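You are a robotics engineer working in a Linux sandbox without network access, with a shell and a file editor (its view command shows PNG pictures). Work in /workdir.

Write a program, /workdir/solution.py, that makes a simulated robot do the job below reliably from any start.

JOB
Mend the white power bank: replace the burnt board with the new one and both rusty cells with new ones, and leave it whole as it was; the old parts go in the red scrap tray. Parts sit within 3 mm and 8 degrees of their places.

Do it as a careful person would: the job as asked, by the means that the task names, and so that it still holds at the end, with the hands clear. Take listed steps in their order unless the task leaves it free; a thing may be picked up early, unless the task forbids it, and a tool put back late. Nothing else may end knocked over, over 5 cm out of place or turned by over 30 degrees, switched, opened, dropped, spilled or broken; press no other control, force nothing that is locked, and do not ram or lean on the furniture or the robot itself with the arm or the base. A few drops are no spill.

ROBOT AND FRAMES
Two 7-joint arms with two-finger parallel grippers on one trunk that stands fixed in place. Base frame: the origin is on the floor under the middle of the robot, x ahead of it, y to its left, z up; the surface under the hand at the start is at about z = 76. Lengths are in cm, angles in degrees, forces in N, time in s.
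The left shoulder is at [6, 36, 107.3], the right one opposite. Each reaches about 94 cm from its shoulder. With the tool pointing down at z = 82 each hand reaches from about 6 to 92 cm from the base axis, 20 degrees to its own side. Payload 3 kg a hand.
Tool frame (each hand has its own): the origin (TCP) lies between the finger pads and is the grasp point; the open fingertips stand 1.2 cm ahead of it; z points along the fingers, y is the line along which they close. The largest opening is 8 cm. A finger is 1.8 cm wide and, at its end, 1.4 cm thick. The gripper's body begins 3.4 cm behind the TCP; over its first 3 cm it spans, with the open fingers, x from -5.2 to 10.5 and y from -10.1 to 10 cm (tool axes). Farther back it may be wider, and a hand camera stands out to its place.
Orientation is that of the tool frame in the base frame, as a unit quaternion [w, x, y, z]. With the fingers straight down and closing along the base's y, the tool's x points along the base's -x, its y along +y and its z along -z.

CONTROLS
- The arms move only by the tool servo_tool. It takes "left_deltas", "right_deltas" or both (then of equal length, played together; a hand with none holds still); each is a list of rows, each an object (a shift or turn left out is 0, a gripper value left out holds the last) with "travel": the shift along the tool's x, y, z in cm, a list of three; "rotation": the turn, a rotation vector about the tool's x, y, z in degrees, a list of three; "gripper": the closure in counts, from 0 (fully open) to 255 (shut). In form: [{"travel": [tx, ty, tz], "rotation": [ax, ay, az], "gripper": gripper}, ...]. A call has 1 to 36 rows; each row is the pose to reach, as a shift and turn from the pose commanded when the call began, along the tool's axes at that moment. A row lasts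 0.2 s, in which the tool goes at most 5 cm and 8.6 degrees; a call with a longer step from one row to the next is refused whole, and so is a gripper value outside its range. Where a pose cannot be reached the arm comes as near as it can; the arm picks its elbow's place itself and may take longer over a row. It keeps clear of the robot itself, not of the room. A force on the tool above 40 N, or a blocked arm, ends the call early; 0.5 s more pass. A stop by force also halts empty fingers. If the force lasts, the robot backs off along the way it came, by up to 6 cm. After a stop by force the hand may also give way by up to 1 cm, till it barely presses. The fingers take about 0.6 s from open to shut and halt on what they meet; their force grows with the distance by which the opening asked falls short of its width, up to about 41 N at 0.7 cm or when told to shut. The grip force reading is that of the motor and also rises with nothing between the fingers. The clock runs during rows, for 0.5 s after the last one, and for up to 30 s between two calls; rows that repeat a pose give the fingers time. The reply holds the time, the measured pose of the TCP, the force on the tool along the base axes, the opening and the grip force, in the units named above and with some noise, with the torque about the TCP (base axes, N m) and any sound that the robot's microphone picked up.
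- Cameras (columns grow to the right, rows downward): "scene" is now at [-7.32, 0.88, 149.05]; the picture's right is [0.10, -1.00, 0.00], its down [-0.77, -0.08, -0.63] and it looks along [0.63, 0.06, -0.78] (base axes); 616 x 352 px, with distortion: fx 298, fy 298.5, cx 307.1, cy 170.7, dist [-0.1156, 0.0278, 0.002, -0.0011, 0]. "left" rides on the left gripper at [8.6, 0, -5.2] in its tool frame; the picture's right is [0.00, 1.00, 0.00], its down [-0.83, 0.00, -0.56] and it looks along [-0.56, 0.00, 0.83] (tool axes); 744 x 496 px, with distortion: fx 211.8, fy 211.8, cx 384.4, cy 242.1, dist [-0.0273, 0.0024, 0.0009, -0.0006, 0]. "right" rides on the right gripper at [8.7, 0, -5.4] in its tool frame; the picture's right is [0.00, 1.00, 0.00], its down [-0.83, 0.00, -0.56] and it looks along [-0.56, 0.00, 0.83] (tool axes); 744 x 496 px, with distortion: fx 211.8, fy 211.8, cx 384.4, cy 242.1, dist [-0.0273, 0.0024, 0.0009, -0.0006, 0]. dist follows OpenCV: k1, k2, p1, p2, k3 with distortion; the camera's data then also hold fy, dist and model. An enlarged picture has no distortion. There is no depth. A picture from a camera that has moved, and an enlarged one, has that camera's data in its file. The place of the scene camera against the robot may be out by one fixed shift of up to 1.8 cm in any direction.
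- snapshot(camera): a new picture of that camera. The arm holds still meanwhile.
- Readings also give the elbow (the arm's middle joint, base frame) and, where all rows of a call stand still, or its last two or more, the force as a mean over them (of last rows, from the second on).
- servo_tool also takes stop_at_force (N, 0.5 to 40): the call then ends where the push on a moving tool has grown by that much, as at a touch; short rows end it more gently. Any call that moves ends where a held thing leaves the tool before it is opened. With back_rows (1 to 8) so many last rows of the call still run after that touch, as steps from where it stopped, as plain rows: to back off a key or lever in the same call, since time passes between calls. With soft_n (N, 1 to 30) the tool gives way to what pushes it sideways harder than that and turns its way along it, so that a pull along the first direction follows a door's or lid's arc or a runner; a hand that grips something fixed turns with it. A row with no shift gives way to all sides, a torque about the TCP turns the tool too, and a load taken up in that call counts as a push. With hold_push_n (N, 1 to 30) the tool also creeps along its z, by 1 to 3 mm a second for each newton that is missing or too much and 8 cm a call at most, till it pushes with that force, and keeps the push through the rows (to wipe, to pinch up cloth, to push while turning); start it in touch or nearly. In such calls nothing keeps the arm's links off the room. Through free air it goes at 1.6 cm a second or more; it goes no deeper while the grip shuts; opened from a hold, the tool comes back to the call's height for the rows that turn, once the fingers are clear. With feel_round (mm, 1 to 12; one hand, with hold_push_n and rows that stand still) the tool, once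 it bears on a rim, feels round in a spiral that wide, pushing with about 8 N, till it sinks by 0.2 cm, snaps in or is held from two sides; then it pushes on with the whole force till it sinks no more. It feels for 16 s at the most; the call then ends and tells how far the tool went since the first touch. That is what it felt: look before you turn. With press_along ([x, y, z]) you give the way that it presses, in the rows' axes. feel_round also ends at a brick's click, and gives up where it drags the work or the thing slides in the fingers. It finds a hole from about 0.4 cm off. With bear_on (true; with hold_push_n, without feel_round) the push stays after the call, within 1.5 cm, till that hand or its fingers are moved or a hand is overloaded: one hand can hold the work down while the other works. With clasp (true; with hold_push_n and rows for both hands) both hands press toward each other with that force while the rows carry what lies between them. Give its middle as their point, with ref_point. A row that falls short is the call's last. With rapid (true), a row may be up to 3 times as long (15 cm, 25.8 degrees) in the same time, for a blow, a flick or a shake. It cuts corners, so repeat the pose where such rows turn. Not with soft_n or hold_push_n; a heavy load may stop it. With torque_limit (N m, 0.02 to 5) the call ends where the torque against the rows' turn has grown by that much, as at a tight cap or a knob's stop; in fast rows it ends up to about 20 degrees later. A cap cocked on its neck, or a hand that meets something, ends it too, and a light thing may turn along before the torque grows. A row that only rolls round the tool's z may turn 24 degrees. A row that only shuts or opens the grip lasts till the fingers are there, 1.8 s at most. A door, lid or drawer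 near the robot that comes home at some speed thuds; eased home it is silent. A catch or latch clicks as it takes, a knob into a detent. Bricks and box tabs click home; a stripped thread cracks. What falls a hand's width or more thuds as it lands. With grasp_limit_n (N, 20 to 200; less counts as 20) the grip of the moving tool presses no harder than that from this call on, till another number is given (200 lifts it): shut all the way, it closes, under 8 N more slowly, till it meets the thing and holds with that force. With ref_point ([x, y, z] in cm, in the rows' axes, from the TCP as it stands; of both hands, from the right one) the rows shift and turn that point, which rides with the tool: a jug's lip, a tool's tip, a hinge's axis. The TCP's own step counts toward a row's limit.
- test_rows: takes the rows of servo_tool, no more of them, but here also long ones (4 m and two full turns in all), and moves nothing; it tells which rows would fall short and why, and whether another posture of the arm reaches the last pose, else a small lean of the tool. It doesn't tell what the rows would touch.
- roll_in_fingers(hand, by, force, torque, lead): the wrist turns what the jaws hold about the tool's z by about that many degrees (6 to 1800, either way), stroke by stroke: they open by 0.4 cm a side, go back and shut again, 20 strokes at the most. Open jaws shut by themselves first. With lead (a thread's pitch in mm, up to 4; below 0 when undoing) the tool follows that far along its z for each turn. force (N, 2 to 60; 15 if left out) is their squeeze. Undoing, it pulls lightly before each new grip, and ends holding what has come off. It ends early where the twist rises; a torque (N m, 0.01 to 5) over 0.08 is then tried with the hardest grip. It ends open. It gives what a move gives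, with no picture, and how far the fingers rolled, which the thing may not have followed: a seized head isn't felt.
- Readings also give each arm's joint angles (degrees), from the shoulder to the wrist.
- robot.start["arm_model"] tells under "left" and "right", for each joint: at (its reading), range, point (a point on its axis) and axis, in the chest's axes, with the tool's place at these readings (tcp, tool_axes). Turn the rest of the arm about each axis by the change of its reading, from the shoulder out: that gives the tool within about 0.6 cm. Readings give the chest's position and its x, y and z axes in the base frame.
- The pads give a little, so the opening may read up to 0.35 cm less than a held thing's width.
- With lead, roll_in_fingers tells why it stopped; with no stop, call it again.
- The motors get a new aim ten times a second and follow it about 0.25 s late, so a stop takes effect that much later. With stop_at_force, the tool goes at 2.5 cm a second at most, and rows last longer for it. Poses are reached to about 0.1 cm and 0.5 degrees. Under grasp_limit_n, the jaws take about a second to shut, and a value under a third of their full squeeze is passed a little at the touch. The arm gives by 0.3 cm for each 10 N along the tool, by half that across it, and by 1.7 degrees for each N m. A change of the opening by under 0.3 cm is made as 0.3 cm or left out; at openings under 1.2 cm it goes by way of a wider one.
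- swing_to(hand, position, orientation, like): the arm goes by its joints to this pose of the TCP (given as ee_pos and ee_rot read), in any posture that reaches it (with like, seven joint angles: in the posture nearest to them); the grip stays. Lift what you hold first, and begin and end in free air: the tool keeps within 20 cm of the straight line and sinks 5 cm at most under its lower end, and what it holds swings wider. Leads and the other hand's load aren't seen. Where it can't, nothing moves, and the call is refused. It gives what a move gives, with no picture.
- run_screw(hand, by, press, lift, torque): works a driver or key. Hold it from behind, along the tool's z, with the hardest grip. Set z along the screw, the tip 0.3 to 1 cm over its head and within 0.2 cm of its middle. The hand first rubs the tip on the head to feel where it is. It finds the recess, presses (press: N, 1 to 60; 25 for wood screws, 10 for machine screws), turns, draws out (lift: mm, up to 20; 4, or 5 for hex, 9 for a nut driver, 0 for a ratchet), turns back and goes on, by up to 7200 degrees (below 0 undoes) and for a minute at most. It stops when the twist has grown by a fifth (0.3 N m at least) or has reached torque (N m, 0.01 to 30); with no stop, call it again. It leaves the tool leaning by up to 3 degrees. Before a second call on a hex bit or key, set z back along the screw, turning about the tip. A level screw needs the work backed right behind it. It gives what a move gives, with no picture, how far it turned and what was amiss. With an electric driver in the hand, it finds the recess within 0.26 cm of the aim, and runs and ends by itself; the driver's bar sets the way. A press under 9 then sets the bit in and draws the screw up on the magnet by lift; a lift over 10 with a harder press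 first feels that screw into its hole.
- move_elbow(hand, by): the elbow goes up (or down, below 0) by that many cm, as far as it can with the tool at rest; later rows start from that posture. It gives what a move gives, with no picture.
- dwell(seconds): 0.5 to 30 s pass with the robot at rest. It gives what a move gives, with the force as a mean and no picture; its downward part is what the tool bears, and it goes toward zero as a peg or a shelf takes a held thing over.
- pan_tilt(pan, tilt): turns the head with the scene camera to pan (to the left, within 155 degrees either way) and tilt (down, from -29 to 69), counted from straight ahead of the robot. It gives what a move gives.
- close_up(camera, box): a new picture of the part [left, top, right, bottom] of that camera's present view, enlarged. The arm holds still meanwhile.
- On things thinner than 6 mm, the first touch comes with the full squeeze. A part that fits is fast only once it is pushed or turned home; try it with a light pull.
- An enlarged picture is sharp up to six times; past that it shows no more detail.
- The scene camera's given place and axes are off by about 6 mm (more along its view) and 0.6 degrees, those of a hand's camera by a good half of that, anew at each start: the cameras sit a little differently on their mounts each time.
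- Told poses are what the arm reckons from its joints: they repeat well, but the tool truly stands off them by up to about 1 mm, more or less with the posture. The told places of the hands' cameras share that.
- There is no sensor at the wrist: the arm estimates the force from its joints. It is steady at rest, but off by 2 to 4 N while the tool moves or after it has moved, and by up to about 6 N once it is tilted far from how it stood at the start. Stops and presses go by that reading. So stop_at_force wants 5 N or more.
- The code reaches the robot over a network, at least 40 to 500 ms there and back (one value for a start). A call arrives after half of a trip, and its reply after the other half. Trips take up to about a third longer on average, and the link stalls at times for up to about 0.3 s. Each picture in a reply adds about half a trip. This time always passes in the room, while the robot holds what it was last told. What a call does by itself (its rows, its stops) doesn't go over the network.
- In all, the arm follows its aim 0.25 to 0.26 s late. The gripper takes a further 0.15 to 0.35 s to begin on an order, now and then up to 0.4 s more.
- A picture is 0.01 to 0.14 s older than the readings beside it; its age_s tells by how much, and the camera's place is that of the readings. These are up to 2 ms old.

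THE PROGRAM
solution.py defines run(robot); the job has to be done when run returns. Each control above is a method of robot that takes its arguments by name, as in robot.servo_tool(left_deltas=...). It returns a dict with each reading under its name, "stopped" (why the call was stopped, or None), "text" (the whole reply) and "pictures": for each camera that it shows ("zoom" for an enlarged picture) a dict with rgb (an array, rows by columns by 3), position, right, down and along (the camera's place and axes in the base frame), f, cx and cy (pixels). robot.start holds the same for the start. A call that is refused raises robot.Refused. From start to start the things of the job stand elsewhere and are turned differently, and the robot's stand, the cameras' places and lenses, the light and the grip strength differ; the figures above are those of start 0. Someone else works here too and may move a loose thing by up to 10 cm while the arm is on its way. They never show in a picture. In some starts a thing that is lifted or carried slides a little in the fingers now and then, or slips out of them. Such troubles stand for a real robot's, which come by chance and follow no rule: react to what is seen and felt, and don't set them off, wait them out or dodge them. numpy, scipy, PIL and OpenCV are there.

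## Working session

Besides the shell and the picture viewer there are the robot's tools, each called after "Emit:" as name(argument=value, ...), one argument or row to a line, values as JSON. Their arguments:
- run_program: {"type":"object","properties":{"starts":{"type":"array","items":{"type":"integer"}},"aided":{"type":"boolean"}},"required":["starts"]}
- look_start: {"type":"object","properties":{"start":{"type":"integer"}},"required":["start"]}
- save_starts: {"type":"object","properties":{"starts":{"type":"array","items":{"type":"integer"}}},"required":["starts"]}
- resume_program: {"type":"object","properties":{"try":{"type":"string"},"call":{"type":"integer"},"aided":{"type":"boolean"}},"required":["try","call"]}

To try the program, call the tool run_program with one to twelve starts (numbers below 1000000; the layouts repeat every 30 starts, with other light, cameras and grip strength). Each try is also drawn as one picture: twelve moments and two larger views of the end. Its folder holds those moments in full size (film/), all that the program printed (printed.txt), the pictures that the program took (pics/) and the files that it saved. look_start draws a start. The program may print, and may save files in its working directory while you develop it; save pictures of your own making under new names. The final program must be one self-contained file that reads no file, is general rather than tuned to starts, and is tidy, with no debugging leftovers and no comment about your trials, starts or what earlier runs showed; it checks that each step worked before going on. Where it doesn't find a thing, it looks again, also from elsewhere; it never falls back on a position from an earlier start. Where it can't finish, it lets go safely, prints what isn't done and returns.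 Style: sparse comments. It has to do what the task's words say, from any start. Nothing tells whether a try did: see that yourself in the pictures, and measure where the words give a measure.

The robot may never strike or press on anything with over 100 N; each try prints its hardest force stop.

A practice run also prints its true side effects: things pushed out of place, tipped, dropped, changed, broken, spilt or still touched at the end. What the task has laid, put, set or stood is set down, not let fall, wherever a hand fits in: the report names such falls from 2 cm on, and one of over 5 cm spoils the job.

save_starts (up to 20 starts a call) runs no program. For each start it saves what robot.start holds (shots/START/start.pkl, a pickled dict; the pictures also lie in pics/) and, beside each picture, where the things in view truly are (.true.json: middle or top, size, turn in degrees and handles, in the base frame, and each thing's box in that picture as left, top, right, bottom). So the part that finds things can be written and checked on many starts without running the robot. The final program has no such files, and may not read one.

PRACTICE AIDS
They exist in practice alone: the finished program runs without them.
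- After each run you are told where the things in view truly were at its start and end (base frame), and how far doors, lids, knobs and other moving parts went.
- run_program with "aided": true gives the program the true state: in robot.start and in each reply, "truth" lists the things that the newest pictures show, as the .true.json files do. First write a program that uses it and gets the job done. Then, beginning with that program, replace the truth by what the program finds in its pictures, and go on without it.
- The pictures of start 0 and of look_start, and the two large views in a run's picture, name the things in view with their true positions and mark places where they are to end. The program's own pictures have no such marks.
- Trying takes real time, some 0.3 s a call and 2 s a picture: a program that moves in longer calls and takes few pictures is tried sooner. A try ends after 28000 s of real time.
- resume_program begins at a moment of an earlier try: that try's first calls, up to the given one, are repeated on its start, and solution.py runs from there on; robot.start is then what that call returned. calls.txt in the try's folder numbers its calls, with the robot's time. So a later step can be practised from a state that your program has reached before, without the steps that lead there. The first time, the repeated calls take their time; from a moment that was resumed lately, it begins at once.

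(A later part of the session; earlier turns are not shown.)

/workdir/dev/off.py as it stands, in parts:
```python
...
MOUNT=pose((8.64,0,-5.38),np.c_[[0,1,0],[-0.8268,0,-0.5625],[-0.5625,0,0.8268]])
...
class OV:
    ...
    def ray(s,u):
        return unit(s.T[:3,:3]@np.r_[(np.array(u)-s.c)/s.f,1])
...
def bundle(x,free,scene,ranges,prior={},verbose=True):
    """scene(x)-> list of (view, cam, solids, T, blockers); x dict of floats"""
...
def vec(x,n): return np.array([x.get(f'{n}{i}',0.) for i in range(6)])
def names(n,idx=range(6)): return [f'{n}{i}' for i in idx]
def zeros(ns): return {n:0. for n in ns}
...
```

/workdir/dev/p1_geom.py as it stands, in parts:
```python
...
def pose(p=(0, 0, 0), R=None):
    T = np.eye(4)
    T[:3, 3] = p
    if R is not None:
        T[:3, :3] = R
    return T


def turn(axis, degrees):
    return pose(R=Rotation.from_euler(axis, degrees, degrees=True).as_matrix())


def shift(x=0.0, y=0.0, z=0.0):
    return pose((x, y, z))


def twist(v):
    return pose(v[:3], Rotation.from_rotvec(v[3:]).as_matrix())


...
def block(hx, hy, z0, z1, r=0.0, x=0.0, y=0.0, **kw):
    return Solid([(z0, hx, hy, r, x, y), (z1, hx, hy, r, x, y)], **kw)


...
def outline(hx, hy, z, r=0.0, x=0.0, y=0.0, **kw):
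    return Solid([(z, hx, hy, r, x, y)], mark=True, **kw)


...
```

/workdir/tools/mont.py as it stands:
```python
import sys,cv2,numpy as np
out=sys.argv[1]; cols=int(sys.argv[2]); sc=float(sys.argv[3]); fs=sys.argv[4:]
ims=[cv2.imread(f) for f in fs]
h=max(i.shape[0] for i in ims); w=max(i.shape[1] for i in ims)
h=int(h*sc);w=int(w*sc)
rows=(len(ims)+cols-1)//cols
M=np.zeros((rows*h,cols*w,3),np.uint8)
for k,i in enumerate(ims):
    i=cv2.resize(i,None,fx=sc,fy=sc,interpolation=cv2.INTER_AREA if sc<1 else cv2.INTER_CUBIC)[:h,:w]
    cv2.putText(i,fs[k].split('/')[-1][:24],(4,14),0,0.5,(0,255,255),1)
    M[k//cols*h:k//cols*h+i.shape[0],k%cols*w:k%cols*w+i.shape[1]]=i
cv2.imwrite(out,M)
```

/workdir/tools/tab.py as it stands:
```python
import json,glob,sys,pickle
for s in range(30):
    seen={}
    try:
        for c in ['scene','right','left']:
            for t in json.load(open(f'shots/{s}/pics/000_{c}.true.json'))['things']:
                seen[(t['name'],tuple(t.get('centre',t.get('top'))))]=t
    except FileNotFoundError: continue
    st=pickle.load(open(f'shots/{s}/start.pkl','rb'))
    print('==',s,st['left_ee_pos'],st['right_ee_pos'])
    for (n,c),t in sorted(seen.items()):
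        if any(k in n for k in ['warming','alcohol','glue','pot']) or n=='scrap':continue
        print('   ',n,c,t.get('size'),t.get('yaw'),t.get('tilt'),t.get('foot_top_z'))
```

```bash
cd /workdir; python3 tools/tab.py | tail -n +81 | grep -v -e "red scrap" -e "white outer" -e spray -e "burnt" -e "blue bench" -e charger; cat dev/e7.py; ls runs/012_start0 | head -200 | tr '\n' ' '
```

```text
== 9 [53.34, 40.38, 106.74] [63.64, -16.57, 110.74]
    green cell (60.3, -6.7, 79.2) [1.8, 1.8, 6.5] -98.0 0 [76.0, 82.5]
    green cell (60.5, 0.6, 79.2) [1.8, 1.8, 6.5] -17.0 0 [76.0, 82.5]
    new board (37.5, -11.1, 76.6) [8.0, 2.2, 1.2] -73.0 0 [76.0, 77.2]
    ultraviolet lamp box key (68.7, 53.0, 77.9) None None None None
== 10 [56.3, 22.7, 108.07] [57.23, -17.0, 105.77]
    green cell (40.4, -12.6, 79.2) [1.8, 1.8, 6.5] -56.0 0 [76.0, 82.5]
    green cell (59.7, -11.6, 79.2) [1.8, 1.8, 6.5] 15.0 0 [76.0, 82.5]
    new board (62.5, -21.8, 76.6) [8.0, 2.2, 1.2] -98.0 0 [76.0, 77.2]
    new parts stand (49.6, -17.5, 76.7) [15.0, 9.2, 1.4] -90.0 0 [76.0, 77.4]
== 11 [53.98, 21.11, 109.22] [47.67, -25.94, 109.62]
    green cell (43.5, -16.8, 79.2) [1.8, 1.8, 6.5] 42.0 0 [76.0, 82.5]
    green cell (62.9, -29.8, 79.2) [1.8, 1.8, 6.5] 70.0 0 [76.0, 82.5]
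    new board (44.3, -5.2, 76.6) [8.0, 2.2, 1.2] -135.0 0 [76.0, 77.2]
    new parts stand (54.6, -17.5, 76.7) [15.0, 9.2, 1.4] -90.0 0 [76.0, 77.4]
== 12 [47.97, 26.21, 109.11] [59.61, -18.92, 105.87]
    green cell (62.4, -17.4, 79.2) [1.8, 1.8, 6.5] 48.0 0 [76.0, 82.5]
    green cell (62.5, -12.2, 79.2) [1.8, 1.8, 6.5] -43.0 0 [76.0, 82.5]
    new board (53.9, -12.5, 78.0) [8.0, 2.2, 1.2] 78.0 0 [77.4, 78.6]
    new parts stand (53.4, -10.6, 76.7) [15.0, 9.2, 1.4] -91.0 0 [76.0, 77.4]
== 13 [54.2, 23.3, 106.34] [47.17, -24.68, 106.81]
    green cell (42.1, -5.9, 79.2) [1.8, 1.8, 6.5] -66.0 0 [76.0, 82.5]
    green cell (65.9, 0.9, 79.2) [1.8, 1.8, 6.5] -166.0 0 [76.0, 82.5]
    new board (45.1, -16.1, 76.6) [8.0, 2.2, 1.2] -89.0 0 [76.0, 77.2]
    new parts stand (54.6, -22.5, 76.7) [15.0, 9.2, 1.4] -90.0 0 [76.0, 77.4]
    ultraviolet lamp box key (73.7, 43.0, 77.9) None None None None
== 14 [58.16, 28.39, 105.91] [49.62, -20.02, 104.38]
    green cell (50.7, 0.9, 79.2) [1.8, 1.8, 6.5] -47.0 0 [76.0, 82.5]
    green cell (70.4, -12.1, 79.2) [1.8, 1.8, 6.5] -138.0 0 [76.0, 82.5]
    new board (47.6, -12.7, 76.6) [8.0, 2.2, 1.2] 160.0 0 [76.0, 77.2]
    new parts stand (59.6, -17.5, 76.7) [15.0, 9.2, 1.4] -90.0 0 [76.0, 77.4]
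    ultraviolet lamp box key (78.7, 48.0, 77.9) None None None None
== 15 [47.07, 29.35, 110.16] [48.12, -20.05, 103.64]
    green cell (62.9, -11.8, 79.2) [1.8, 1.8, 6.5] 9.0 0 [76.0, 82.5]
    green cell (69.1, 8.2, 79.2) [1.8, 1.8, 6.5] -44.0 0 [76.0, 82.5]
    new board (44.1, -23.4, 76.6) [8.0, 2.2, 1.2] 32.0 0 [76.0, 77.2]
    new parts stand (54.6, -17.5, 76.7) [15.0, 9.2, 1.4] -90.0 0 [76.0, 77.4]
== 16 [55.4, 35.53, 102.47] [47.92, -7.46, 102.33]
    green cell (48.1, 3.4, 79.2) [1.8, 1.8, 6.5] -87.0 0 [76.0, 82.5]
    green cell (73.8, 9.0, 79.2) [1.8, 1.8, 6.5] 163.0 0 [76.0, 82.5]
    new board (58.3, -10.3, 77.4) [8.0, 2.2, 1.2] -17.0 25 [76.0, 78.7]
    new parts stand (61.6, -15.3, 76.7) [15.0, 9.2, 1.4] -113.0 0 [76.0, 77.4]
    ultraviolet lamp box key (78.7, 53.0, 77.9) None None None None
== 17 [60.69, 16.27, 111.44] [52.05, -29.45, 110.52]
    green cell (42.6, -24.8, 79.2) [1.8, 1.8, 6.5] 70.0 0 [76.0, 82.5]
    green cell (43.9, -15.2, 79.2) [1.8, 1.8, 6.5] -139.0 0 [76.0, 82.5]
    new board (49.5, -29.6, 77.3) [8.0, 2.2, 1.2] -13.0 10 [76.0, 78.6]
    new parts stand (56.1, -31.1, 76.7) [15.0, 9.2, 1.4] -126.0 0 [76.0, 77.4]
== 18 [45.86, 27.06, 106.26] [64.26, -15.32, 101.93]
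    green cell (37.7, -9.7, 79.2) [1.8, 1.8, 6.5] 145.0 0 [76.0, 82.5]
    green cell (42.2, -11.7, 76.9) [1.8, 1.8, 6.5] 92.0 90 [75.8, 78.0]
    new board (61.8, -7.5, 76.6) [8.0, 2.2, 1.2] 107.0 0 [76.0, 77.2]
    new parts stand (50.0, -4.6, 76.7) [15.0, 9.2, 1.4] -90.0 0 [76.0, 77.4]
== 19 [47.9, 22.45, 102.57] [53.81, -23.88, 106.75]
    green cell (60.7, -25.2, 79.6) [1.8, 1.8, 6.5] -51.0 0 [76.4, 82.9]
    green cell (72.5, -8.0, 79.2) [1.8, 1.8, 6.5] 54.0 0 [76.0, 82.5]
    new board (49.3, -24.5, 76.6) [8.0, 2.2, 1.2] 179.0 0 [76.0, 77.2]
    new parts stand (62.5, -25.8, 76.7) [15.0, 9.2, 1.4] -90.0 0 [76.0, 77.4]
== 20 [53.13, 19.3, 106.43] [65.38, -22.39, 101.76]
    green cell (49.8, -27.2, 79.2) [1.8, 1.8, 6.5] -166.0 0 [76.0, 82.5]
    green cell (59.9, -19.2, 79.2) [1.8, 1.8, 6.5] -161.0 0 [76.0, 82.5]
    new board (40.7, -12.5, 76.8) [8.0, 2.2, 1.2] 150.0 3 [76.0, 77.6]
    new parts stand (49.2, -16.1, 76.7) [15.0, 9.2, 1.4] -83.0 0 [76.0, 77.4]
== 21 [59.26, 33.57, 103.07] [57.82, -15.78, 104.97]
    green cell (50.3, -9.5, 79.2) [1.8, 1.8, 6.5] 64.0 0 [76.0, 82.5]
    green cell (70.0, 8.6, 79.2) [1.8, 1.8, 6.5] -149.0 0 [76.0, 82.5]
    new board (50.3, -0.2, 76.6) [8.0, 2.2, 1.2] -11.0 0 [76.0, 77.2]
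    new parts stand (59.6, -7.5, 76.7) [15.0, 9.2, 1.4] -90.0 0 [76.0, 77.4]
== 22 [63.91, 20.06, 102.84] [60.0, -29.19, 107.97]
    green cell (51.7, -9.8, 79.2) [1.8, 1.8, 6.5] -46.0 0 [76.0, 82.5]
    green cell (70.8, -28.7, 79.2) [1.8, 1.8, 6.5] -29.0 0 [76.0, 82.5]
    new board (49.2, -23.7, 76.6) [8.0, 2.2, 1.2] 14.0 0 [76.0, 77.2]
    new parts stand (59.6, -22.5, 76.7) [15.0, 9.2, 1.4] -90.0 0 [76.0, 77.4]
    ultraviolet lamp box key (78.7, 43.0, 77.9) None None None None
== 23 [53.25, 29.35, 108.11] [49.05, -20.7, 103.78]
    green cell (47.7, -2.2, 79.2) [1.8, 1.8, 6.5] -33.0 0 [76.0, 82.5]
    green cell (49.3, 3.7, 79.2) [1.8, 1.8, 6.5] -11.0 0 [76.0, 82.5]
    new board (60.8, -23.5, 78.0) [8.0, 2.2, 1.2] -46.0 0 [77.4, 78.6]
    new parts stand (59.2, -18.7, 76.7) [15.0, 9.2, 1.4] -77.0 0 [76.0, 77.4]
== 24 [55.95, 21.99, 110.48] [49.36, -21.3, 104.91]
    green cell (35.2, -19.9, 76.9) [1.8, 1.8, 6.5] 90.0 90 [75.6, 78.2]
    green cell (58.7, -22.8, 79.2) [1.8, 1.8, 6.5] -23.0 0 [76.0, 82.5]
    new board (41.1, -30.6, 77.6) [8.0, 2.2, 1.2] 137.0 23 [76.1, 79.0]
    new parts stand (44.1, -25.9, 76.7) [15.0, 9.2, 1.4] -92.0 0 [76.0, 77.4]
== 25 [55.85, 35.94, 105.72] [50.99, -12.89, 112.35]
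    green cell (47.0, -16.6, 79.2) [1.8, 1.8, 6.5] 52.0 0 [76.0, 82.5]
    green cell (67.5, 2.6, 79.2) [1.8, 1.8, 6.5] -116.0 0 [76.0, 82.5]
    new board (42.5, -1.2, 76.6) [8.0, 2.2, 1.2] 69.0 0 [76.0, 77.2]
    new parts stand (54.6, -7.5, 76.7) [15.0, 9.2, 1.4] -90.0 0 [76.0, 77.4]
    ultraviolet lamp box key (73.7, 58.0, 77.9) None None None None
== 26 [51.32, 22.92, 109.17] [50.86, -19.72, 103.44]
    green cell (42.1, -7.0, 79.2) [1.8, 1.8, 6.5] -155.0 0 [76.0, 82.5]
    green cell (57.2, -15.6, 79.2) [1.8, 1.8, 6.5] 28.0 0 [76.0, 82.5]
    new board (59.9, -31.2, 76.6) [8.0, 2.2, 1.2] 179.0 0 [76.0, 77.2]
    new parts stand (49.8, -28.8, 76.7) [15.0, 9.2, 1.4] -71.0 0 [76.0, 77.4]
== 27 [64.08, 14.06, 110.96] [50.24, -31.54, 102.57]
    green cell (51.0, -16.7, 79.2) [1.8, 1.8, 6.5] 108.0 0 [76.0, 82.5]
    green cell (68.7, -30.3, 79.2) [1.8, 1.8, 6.5] -123.0 0 [76.0, 82.5]
    new board (52.9, -33.6, 77.0) [8.0, 2.2, 1.2] -54.0 6 [76.0, 77.9]
    new parts stand (58.0, -31.1, 76.7) [15.0, 9.2, 1.4] -91.0 0 [76.0, 77.4]
== 28 [58.91, 22.12, 105.16] [48.48, -22.96, 109.62]
    green cell (36.9, -9.6, 79.2) [1.8, 1.8, 6.5] 92.0 0 [76.0, 82.5]
    green cell (39.5, -13.8, 79.2) [1.8, 1.8, 6.5] 26.0 0 [76.0, 82.5]
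    new board (61.8, -25.4, 76.6) [8.0, 2.2, 1.2] -104.0 0 [76.0, 77.2]
    new parts stand (49.6, -27.5, 76.7) [15.0, 9.2, 1.4] -90.0 0 [76.0, 77.4]
    ultraviolet box lid (75.1, 45.0, 82.1) None None None None
    ultraviolet lamp box key (68.7, 38.0, 77.9) None None None None
== 29 [54.38, 35.19, 101.63] [64.37, -13.03, 104.44]
    green cell (54.6, 1.2, 76.9) [1.8, 1.8, 6.5] -149.0 90 [75.6, 78.2]
    green cell (70.5, -9.0, 79.2) [1.8, 1.8, 6.5] 53.0 0 [76.0, 82.5]
    new board (49.2, -1.6, 76.6) [8.0, 2.2, 1.2] 125.0 0 [76.0, 77.2]
    new parts stand (60.9, -9.6, 76.7) [15.0, 9.2, 1.4] -92.0 0 [76.0, 77.4]
import time
def zoomt(b,h,P,half,name):
    z=zoom_at(b,h,P,half)
    z=dict(z); z['ee_pos'],z['ee_R']=b.pose(h); z['w']=b.last[h+'_gripper_width']; z['hand']=h; z['joints']=b.last[h+'_joint angles']
    b.save(name,z)
def view(b,h,T,yaw,pitch,tt,half,name,safe=None):
    R=down(yaw,pitch); p=np.array(T)-R@np.array(tt,float)
    b.move(h,p,R,step=4.9,rstep=8.5); zoomt(b,h,T,half,name)
def fingers(b,h):
    for w,half in ((8,125),(4,90),(1.2,62)):
        b.move(h,grip=w,hold=2); p,R=b.pose(h); zoomt(b,h,p+R@[0,0,0.0],half,f'fing_{h}_{w}')
    b.move(h,grip=8)
def run(robot):
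    t0=time.time()
    b=Bot(robot); L='left'; Rr='right'
    c=np.array(truth(robot.start,'white outer shell')[0]['centre']); c[2]=0; D=down(-90)
    def P(dx,dy,z): return c+[dx,dy,z]
    def T(tag): print(tag,'real',round(time.time()-t0,1),'sim',b.last['t'])
    b.move(L,[45,42,105],step=4.9); T('move')
    b.move(Rr,P(-5,-20,102),step=4.9); fingers(b,Rr); T('fingers')
    for i,(yaw,pitch,tt) in enumerate([(-45,0,(2,0,9)),(0,0,(0,0,9)),(45,0,(7,0,9)),(90,0,(2,0,9)),(135,0,(5,3,12)),(180,0,(0,0,10))]):
        view(b,Rr,P(0,0,85),yaw,pitch,tt,95,f'shellR{i}')
    T('views')
    b.move(Rr,P(-5,-20,102),down(90),step=4.9)
    nb=truth(robot.start,'new board')[0]['centre']; ce=truth(robot.start,'green cell')[1]['centre']
    for i,(yaw,pitch,tt) in enumerate([(90,0,(4,0,14)),(45,0,(0,0,14)),(0,0,(8,0,14))]):
        view(b,Rr,nb,yaw,pitch,tt,62,f'nb{i}')
    for i,(yaw,pitch,tt) in enumerate([(0,0,(0,0,13)),(45,0,(5,0,13)),(90,0,(0,0,13))]):
        view(b,Rr,ce,yaw,pitch,tt,62,f'ce{i}')
    b.move(Rr,[45,-42,105],down(0),step=4.9)
    b.move(L,P(-5,20,102),step=4.9); fingers(b,L)
    for i,(yaw,pitch,tt) in enumerate([(45,0,(2,0,9)),(0,0,(0,0,9)),(-45,0,(7,0,9)),(-180,0,(0,0,10)),(-135,0,(5,3,12)),(-90,0,(2,0,9))]):
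        view(b,L,P(0,0,85),yaw,pitch,tt,95,f'shellL{i}')
    def stage(name,z):
        for i,(yaw,pitch,tt) in enumerate([(-90,0,(7,0,8)),(-45,0,(0,0,8)),(0,0,(-1,0,8)),(0,0,(8,0,8)),(-90,0,(1,0,8))]):
            view(b,L,P(0,0,z),yaw,pitch,tt,100,f'{name}{i}')
    def held(name,z,half):
        p,R=b.pose(L); zoomt(b,L,p+R@[1,0,z],half,name)
    b.move(L,P(0,0,93),D,grip=5); b.move(L,P(0,0,86.3),step=2); b.move(L,grip=0,hold=2); b.show(L,'shell grip')
    b.move(L,P(0,0,88),step=0.3); b.move(L,P(0,0,97),step=2); held('held_shell',2,160)
    b.move(L,P(-12,38,95),step=4.9); b.move(L,P(-12,38,83.2)); b.move(L,P(-12,38,82),step=0.1,stop_at_force=6); b.show(L,'shell down')
    b.move(L,grip=8,hold=2); b.move(L,P(-12,38,98))
    view(b,L,P(-12,38,80),-90,0,(3,0,13),95,'pshell0');view(b,L,P(-12,38,80),-45,0,(0,0,13),95,'pshell1')
    stage('board',84.5)
    b.move(L,P(0,0,93),D,grip=2); b.move(L,P(0,0,87.35),step=2); b.move(L,grip=0,hold=2); b.show(L,'board grip')
    b.move(L,P(0,0,92),step=1); held('held_board',1,120)
    b.move(L,P(-3,18.5,92)); b.move(L,P(-3,18.5,78.5)); b.move(L,P(-3,18.5,77),step=0.1,stop_at_force=6); b.show(L,'board down')
    b.move(L,grip=2,hold=2); b.move(L,P(-3,18.5,95),grip=2); b.move(L,grip=8)
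    stage('spacer',84.5)
    b.move(L,P(0,0,93),D,grip=4); b.move(L,P(0,0,86.2),step=2); b.move(L,grip=0,hold=2); b.show(L,'spacer grip')
    b.move(L,P(0,0,92),step=1); held('held_spacer',1,130)
    b.move(L,P(-13,18,92)); b.move(L,P(-13,18,78)); b.move(L,P(-13,18,76.5),step=0.1,stop_at_force=6); b.show(L,'spacer down')
    b.move(L,grip=4,hold=2); b.move(L,P(-13,18,95)); b.move(L,grip=8)
    view(b,L,P(-13,18,76.5),-90,0,(3,0,13),75,'pspacer0');view(b,L,P(-13,18,76.5),-45,0,(0,0,13),75,'pspacer1')
    stage('cells',83.5)
    for k,dy in enumerate((3.15,-1.05)):
        b.move(L,P(0,dy,93),D,grip=4); b.move(L,P(0,dy,84.7),step=2); b.move(L,grip=0,hold=2); b.show(L,'cell grip')
        b.move(L,P(0,dy,93),step=1.5); held(f'held_rusty{k}',2,100)
        b.move(L,P(2,16+4*k,93)); b.move(L,P(2,16+4*k,83)); b.move(L,P(2,16+4*k,81.5),step=0.1,stop_at_force=6); b.show(L,'cell down')
        b.move(L,grip=4,hold=2); b.move(L,P(2,16+4*k,95))
    b.move(L,grip=8)
    view(b,L,P(0,18.5,77),-90,0,(3,0,15),110,'tray0');view(b,L,P(0,18.5,77),-45,0,(0,0,15),110,'tray1')
    stage('base',82.5)
    T('end')
base0.json base0.png base1.json base1.png base2.json base2.png base3.json base3.png base4.json base4.png board0.json board0.png board1.json board1.png board2.json board2.png board3.json board3.png board4.json board4.png calls.txt ce0.json ce0.png ce1.json ce1.png ce2.json ce2.png cells0.json cells0.png cells1.json cells1.png cells2.json cells2.png cells3.json cells3.png cells4.json cells4.png film film.png fing_left_1.2.json fing_left_1.2.png fing_left_4.json fing_left_4.png fing_left_8.json fing_left_8.png fing_right_1.2.json fing_right_1.2.png fing_right_4.json fing_right_4.png fing_right_8.json fing_right_8.png held_board.json held_board.png held_rusty0.json held_rusty0.png held_rusty1.json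 held_rusty1.png held_shell.json held_shell.png held_spacer.json held_spacer.png nb0.json nb0.png nb1.json nb1.png nb2.json nb2.png pics printed.txt pshell0.json pshell0.png pshell1.json pshell1.png pspacer0.json pspacer0.png pspacer1.json pspacer1.png shellL0.json shellL0.png shellL1.json shellL1.png shellL2.json shellL2.png shellL3.json shellL3.png shellL4.json shellL4.png shellL5.json shellL5.png shellR0.json shellR0.png shellR1.json shellR1.png shellR2.json shellR2.png shellR3.json shellR3.png shellR4.json shellR4.png shellR5.json shellR5.png solution.py spacer0.json spacer0.png spacer1.json spacer1.png spacer2.json spacer2.png spacer3.json spacer3.png spacer4.json spacer4.png tray0.json tray0.png tray1.json tray1.png 
```

View /workdir/start0/pics/000_scene.png

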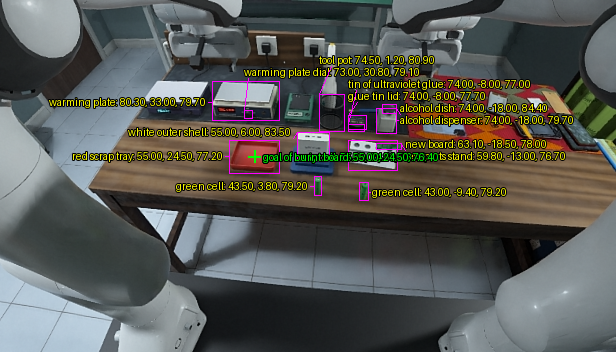

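```bash
cd /workdir; R=runs/012_start0; python3 tools/mont.py pics/m1.png 3 0.85 $R/shellL5.png $R/board0.png $R/spacer0.png $R/cells0.png $R/base0.png $R/base2.png $R/board2.png $R/spacer2.png $R/cells2.png; python3 tools/mont.py pics/m2.png 3 0.85 $R/held_shell.png $R/held_board.png $R/held_spacer.png $R/held_rusty0.png $R/nb0.png $R/ce0.png $R/fing_left_4.png $R/fing_right_4.png $R/tray0.png
```

```text
(no output)
```

View /workdir/pics/m1.png

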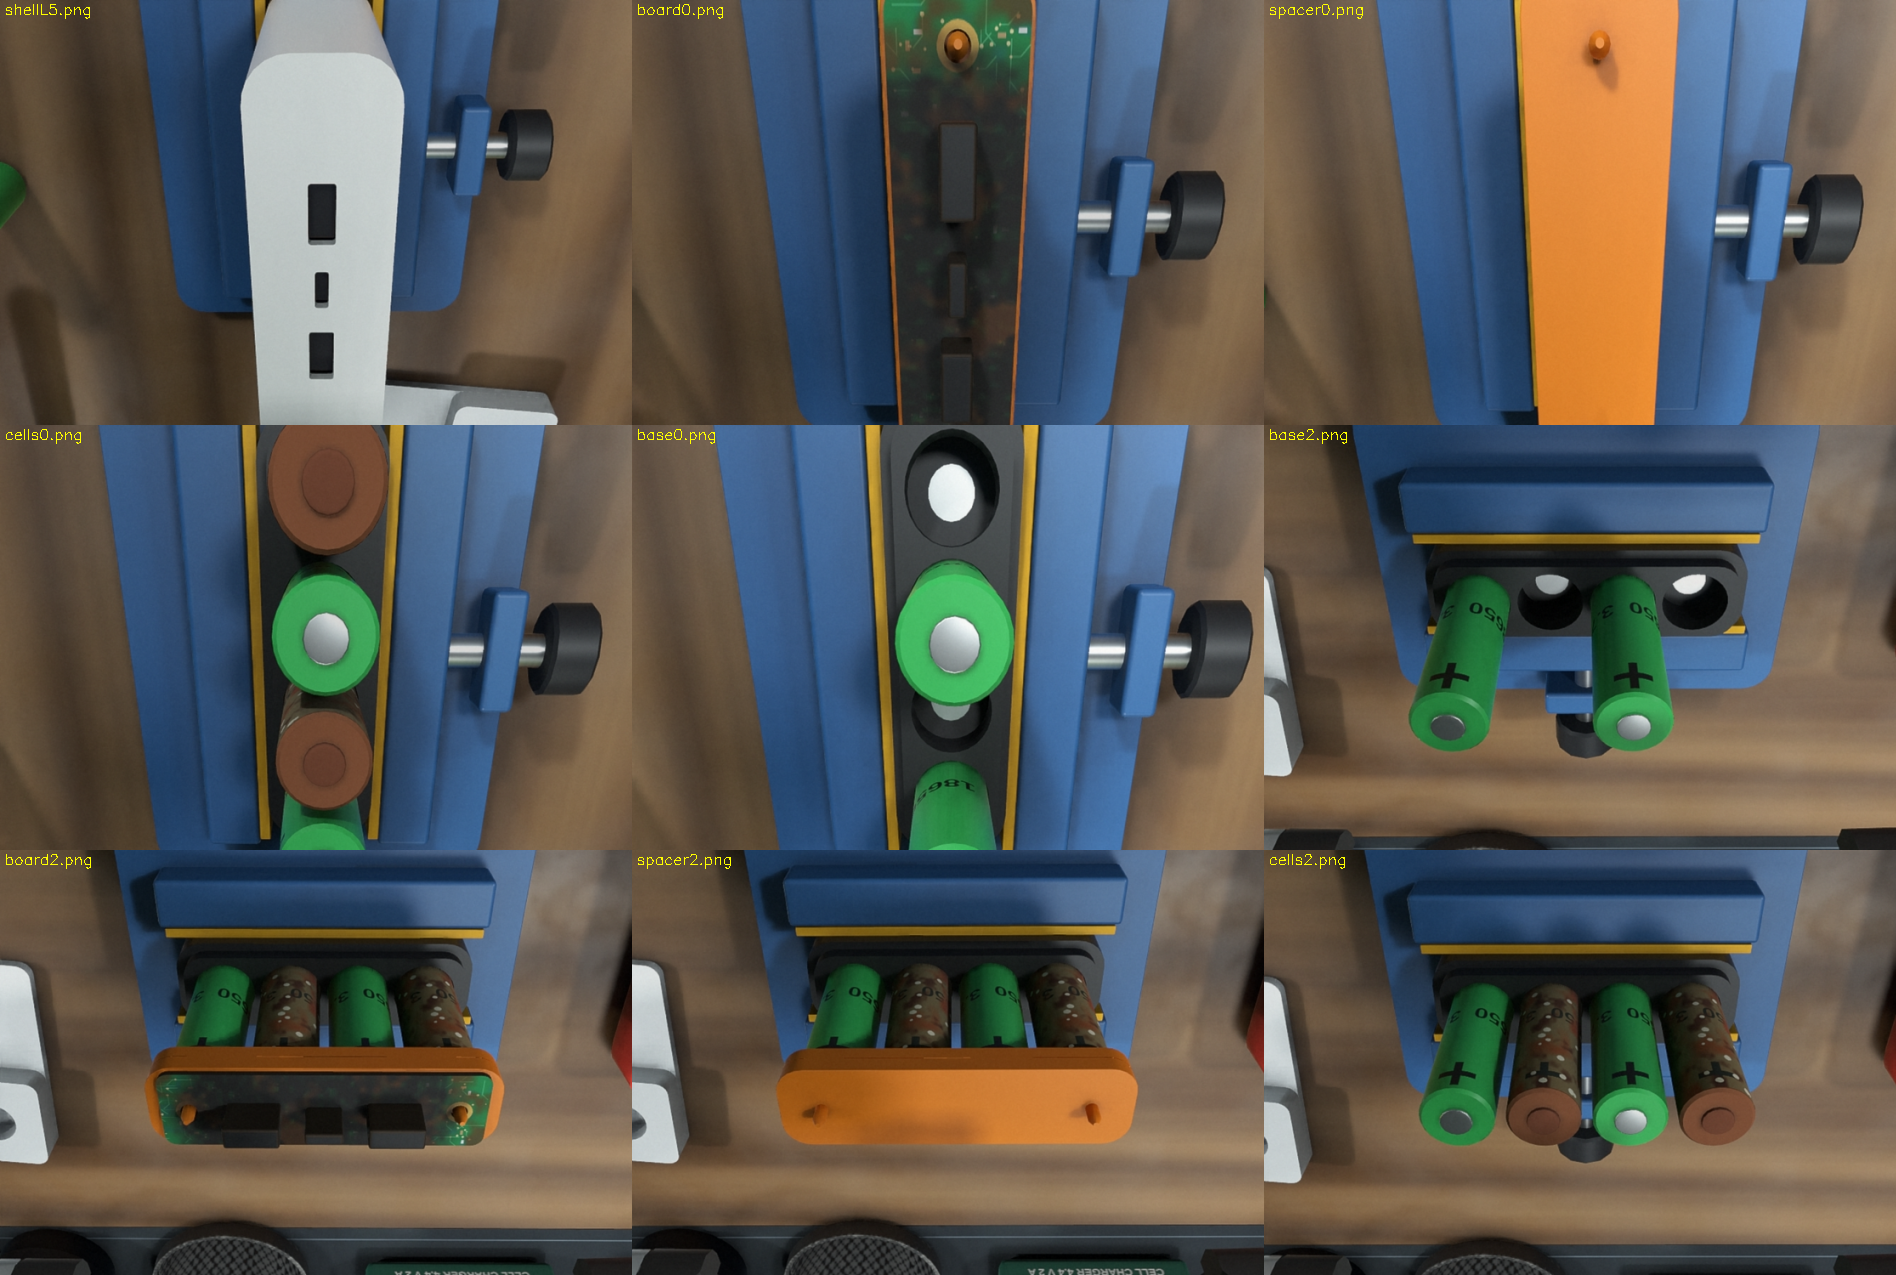

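View /workdir/pics/m2.png

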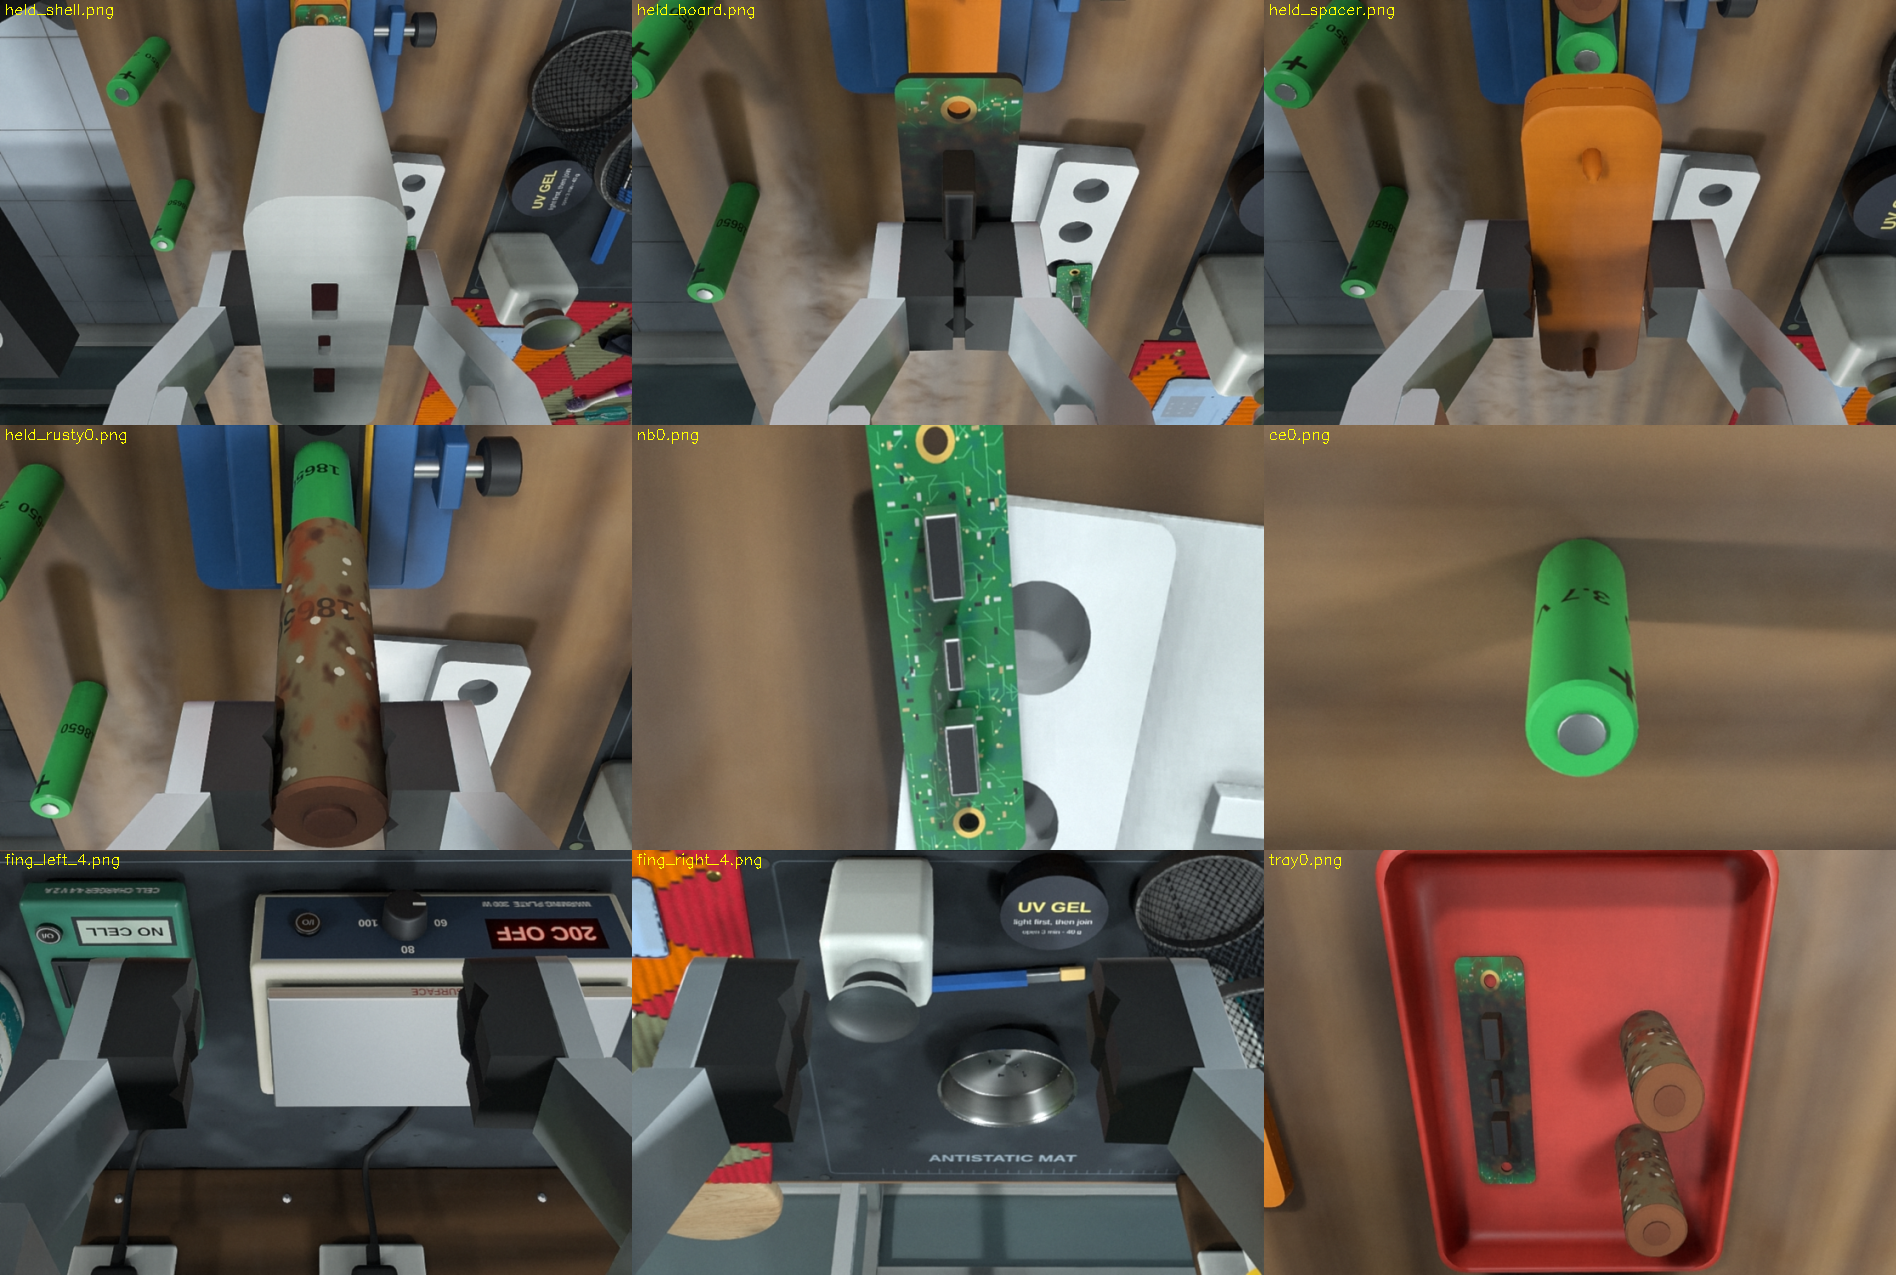

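```bash
cd /workdir; cat > dev/c3.py <<'EOF'
exec(open('/workdir/dev/off.py').read())
import pickle
R='/workdir/runs/012_start0/'
V=[OV(R+f'shell{h}{i}') for h in 'LR' for i in range(6)]
for v in V:
    Rt=v.told[:3,:3]@MOUNT[:3,:3].T
    v.tool=pose(v.tool[:3,3],Rt); v.told=v.tool@MOUNT
def shell(x): return [block(x['a'],x['b'],0,x['h'],x['r'])]+[outline(x['pa'],x['pb'],x['h'],0.05,s*x['px']) for s in (-1,1)]+[outline(x['qa'],x['qb'],x['h'],0.05)]
x=dict(a=4.7,b=1.455,h=7.7,r=0.905,pa=0.637,pb=0.266,px=1.7,qa=0.427,qb=0.137,**zeros(names('left')+names('right')+names('Bleft')+names('Bright')))
x.update(dict(zip(names('left'),[-0.2,-0.47,-0.9,-0.003,0,0.0026]))); x.update(dict(zip(names('right'),[0,-0.18,0.015,0,0,-0.001])))
for i in range(12): x.update(zeros(names(f'v{i}_',(0,1,2))))
def scene(x):
    T=shift(55,6,79.6)@turn('z',-90); s=shell(x)
    return [(v,shift(*vec(x,f'v{i}_')[:3])@shift(55,6,85)@twist(vec(x,'B'+v.hand))@shift(-55,-6,-85)@v.told@twist(vec(x,v.hand)),s,T,[]) for i,v in enumerate(V)]
pr={k:0.002 for k in x if k[-1] in '345' and k[0] in 'lrB'}
x=bundle(x,names('left')+names('Bleft',(0,1))+names('right')+names('Bright',(0,1)),scene,[14,12,10,8,6,4],pr)
fix=('a','Bleft2','Bright2')
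x=bundle(x,[k for k in x if k[0]!='v' and k not in fix],scene,[6,4,3,3])
for k in ('left','right','Bleft','Bright'): print(k,vec(x,k)*[1,1,1,57.3,57.3,57.3])
x=bundle(x,[k for k in x if k not in fix],scene,[4,3,3],{k:0.005 for k in x if k[0]=='v'})
for k in ('left','right','Bleft','Bright'): print(k,vec(x,k)*[1,1,1,57.3,57.3,57.3])
print({k:round(float(v),3) for k,v in x.items() if len(k)<3})
print(np.array([vec(x,f'v{i}_')[:3] for i in range(12)]))
pickle.dump({k:vec(x,k) for k in ('left','right','Bleft','Bright')},open('/workdir/dev/he.pkl','wb'))
for h in ('left','right'):
    M=MOUNT@twist(vec(x,h)); v=OV(R+f'fing_{h}_1.2'); v.T=M; print(h,v.w,M[:3,3])
    pts_={'right':[(174,78),(150,260),(300,80),(292,262),(116,76),(90,258),(186,392),(294,392),(164,268),(62,266),(0,335),(572,78),(600,262),(634,78),(674,264),(562,394),(456,392),(586,268),(696,266)],'left':[(210,77),(189,245),(326,77),(322,246),(155,76),(124,246),(224,368),(322,368),(207,250),(102,250),(0,365)]}[h]
    for u in pts_:
        r=v.ray(u); o=M[:3,3]; print(h,u,o+r*(0.88-o[0])/r[0],o+r*(-0.6-o[2])/r[2])
EOF
python3 dev/c3.py; head -c 1500 runs/012_start0/printed.txt; R=runs/012_start0; python3 tools/mont.py pics/m1.png 2 1.25 $R/fing_left_8.png $R/fing_right_8.png $R/fing_left_4.png $R/fing_right_4.png $R/fing_left_1.2.png $R/fing_right_1.2.png
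```

```text
med|r| per item [0.23 2.29 0.31 0.15 0.2  1.38 0.48 0.51 0.24 0.59 0.2  0.37]
med|r| per item [0.1  1.77 0.21 0.13 0.43 0.33 0.27 0.64 0.18 0.52 0.13 0.32]
left [-0.125 -0.495 -0.768 -0.304  0.039 -0.133]
right [ 0.027 -0.238 -0.018 -0.173 -0.136 -0.076]
Bleft [-0.012  0.056  0.    -0.007  0.059 -0.339]
Bright [ 0.021 -0.024  0.    -0.085  0.03   0.038]
med|r| per item [0.09 1.74 0.22 0.11 0.32 0.3  0.25 0.39 0.17 0.41 0.13 0.26]
left [-0.127 -0.478 -0.779 -0.274  0.042 -0.107]
right [ 0.014 -0.217 -0.026 -0.117 -0.091 -0.069]
Bleft [-0.012  0.055  0.     0.01   0.05  -0.312]
Bright [ 0.019 -0.021  0.    -0.041  0.028  0.023]
{'a': 4.7, 'b': 1.456, 'h': 7.665, 'r': 0.908, 'pa': 0.636, 'pb': 0.267, 'px': 1.698, 'qa': 0.424, 'qb': 0.137}
[[-0.    -0.    -0.   ]
 [ 0.    -0.     0.   ]
 [-0.001  0.     0.   ]
 [ 0.001  0.    -0.   ]
 [-0.002 -0.001  0.   ]
 [ 0.002  0.    -0.   ]
 [ 0.003  0.     0.001]
 [-0.003 -0.    -0.002]
 [-0.001 -0.    -0.   ]
 [ 0.002  0.001  0.   ]
 [ 0.001  0.    -0.001]
 [-0.002 -0.001  0.001]]
left 1.2 [ 9.474 -0.127 -5.755]
left (210, 77) [ 0.88  -1.477  1.004] [ 2.919 -1.157 -0.6  ]
left (189, 245) [ 0.88  -1.469 -0.495] [ 1.051 -1.442 -0.6  ]
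left (326, 77) [ 0.88  -0.511  1.005] [ 2.921 -0.42  -0.6  ]
left (322, 246) [ 0.88  -0.492 -0.502] [ 1.041 -0.485 -0.6  ]
left (155, 76) [ 0.88  -1.936  1.013] [ 2.928 -1.505 -0.6  ]
left (124, 246) [ 0.88  -1.945 -0.504] [ 1.037 -1.912 -0.6  ]
left (224, 368) [ 0.88  -1.124 -1.385] [-0.664 -1.303 -0.6  ]
left (322, 368) [ 0.88  -0.462 -1.384] [-0.662 -0.522 -0.6  ]
left (207, 250) [ 0.88  -1.333 -0.534] [ 0.988 -1.317 -0.6  ]
left (102, 250) [ 0.88  -2.101 -0.536] [ 0.986 -2.076 -0.6  ]
left (0, 365) [ 0.88  -2.642 -1.367] [-0.623 -3.082 -0.6  ]
right 1.2 [ 8.834  0.014 -5.279]
right (174, 78) [ 0.88  -1.54   1.001] [ 2.908 -1.143 -0.6  ]
right (150, 260) [ 0.88  -1.502 -0.491] [ 1.061 -1.467 -0.6  ]
right (300, 80) [ 0.88  -0.566  0.984] [ 2.892 -0.419 -0.6  ]
right (292, 262) [ 0.88  -0.544 -0.503] [ 1.041 -0.533 -0.6  ]
right (116, 76) [ 0.88  -1.991  1.019] [ 2.925 -1.475 -0.6  ]
right (90, 258) [ 0.88  -1.909 -0.477] [ 1.083 -1.86  -0.6  ]
right (186, 392) [ 0.88  -1.151 -1.355] [-0.65  -1.375 -0.6  ]
right (294, 392) [ 0.88  -0.484 -1.353] [-0.646 -0.58  -0.6  ]
right (164, 268) [ 0.88  -1.4   -0.548] [ 0.968 -1.384 -0.6  ]
right (62, 266) [ 0.88  -2.086 -0.535] [ 0.989 -2.057 -0.6  ]
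right (0, 335) [ 0.88  -2.386 -1.003] [ 0.131 -2.612 -0.6  ]
right (572, 78) [0.88  1.534 1.008] [ 2.914  1.146 -0.6  ]
right (600, 262) [ 0.88   1.529 -0.499] [ 1.048  1.497 -0.6  ]
right (634, 78) [0.88  2.013 1.009] [ 2.915  1.502 -0.6  ]
right (674, 264) [ 0.88   2.024 -0.512] [ 1.027  1.987 -0.6  ]
right (562, 394) [ 0.88   1.168 -1.362] [-0.667  1.392 -0.6  ]
right (456, 392) [ 0.88   0.515 -1.351] [-0.641  0.611 -0.6  ]
right (586, 268) [ 0.88   1.429 -0.542] [ 0.978  1.411 -0.6  ]
right (696, 266) [ 0.88   2.169 -0.526] [ 1.004  2.136 -0.6  ]
move real 1.9 sim 1.6
fingers real 20.9 sim 12.9
views real 47.8 sim 29.1
shell grip t 90.0 pos [54.98, 5.98, 86.32] rot [-0.002, 0.708, 0.706, 0.0] F [-0.5, -1.3, 0.9] T [0.15, 0.01, 0.09] w 2.85 ff 41.1 stop 
shell down t 101.4 pos [43.0, 43.96, 82.72] rot [-0.002, 0.708, 0.706, 0.0] F [1.4, -1.2, 0.2] T [0.05, 0.14, 0.11] w 2.85 ff 40.7 stop stopped in row 8 (left hand): the force on the tool changed 
board grip t 131.0 pos [55.07, 6.1, 87.5] rot [0.003, 0.706, 0.708, 0.001] F [-0.1, -0.4, 1.2] T [0.11, 0.02, 0.18] w 0.23 ff 41.1 stop 
board down t 139.8 pos [52.08, 24.56, 78.11] rot [0.003, 0.706, 0.708, 0.001] F [0.3, -0.8, 0.4] T [-0.05, 0.01, 0.2] w 0.23 ff 40.3 stop stopped in row 8 (left hand): the force on the tool changed 
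spacer grip t 164.9 pos [55.0, 5.95, 86.19] rot [-0.001, 0.707, 0.708, 0.001] F [2.3, -0.3, 0.8] T [0.04, 0.12, 0.19] w 2.3 ff 40.9 stop 
spacer down t 174.3 pos [42.03, 24.01, 77.31] rot [-0.002, 0.708, 0.706, -0.001] F [-0.1, -0.5, 1.2] T [0.18, -0.18, 0.22] w 2.3 ff 40.8 stop stopped in row 9 (left hand): the force on the tool changed 
cell grip t 206.6 pos [54.97, 9.17, 84.8] rot [0.002, 0.706, 0.708, 0.001] F [1.1, -1.2, 0.5] T [0.13, 0.03, 0.13] w 1.73 ff 40.8 stop 
cell down t 215.8 pos [56.96, 22.0, 82.42] rot [0.002, 0.706, 0.708, 0.001] F [0.6, 0.0, 1.2] T [0.15, 0.12, 0.36] w 1.73 ff 41.1 stop stopped in row 9 (left hand): the force on the tool changed 
cell grip t 225.8 pos [54.99, 5.01, 84.69] rot [-0.002, 0.708, 0.706, -0.002] F [0.
```

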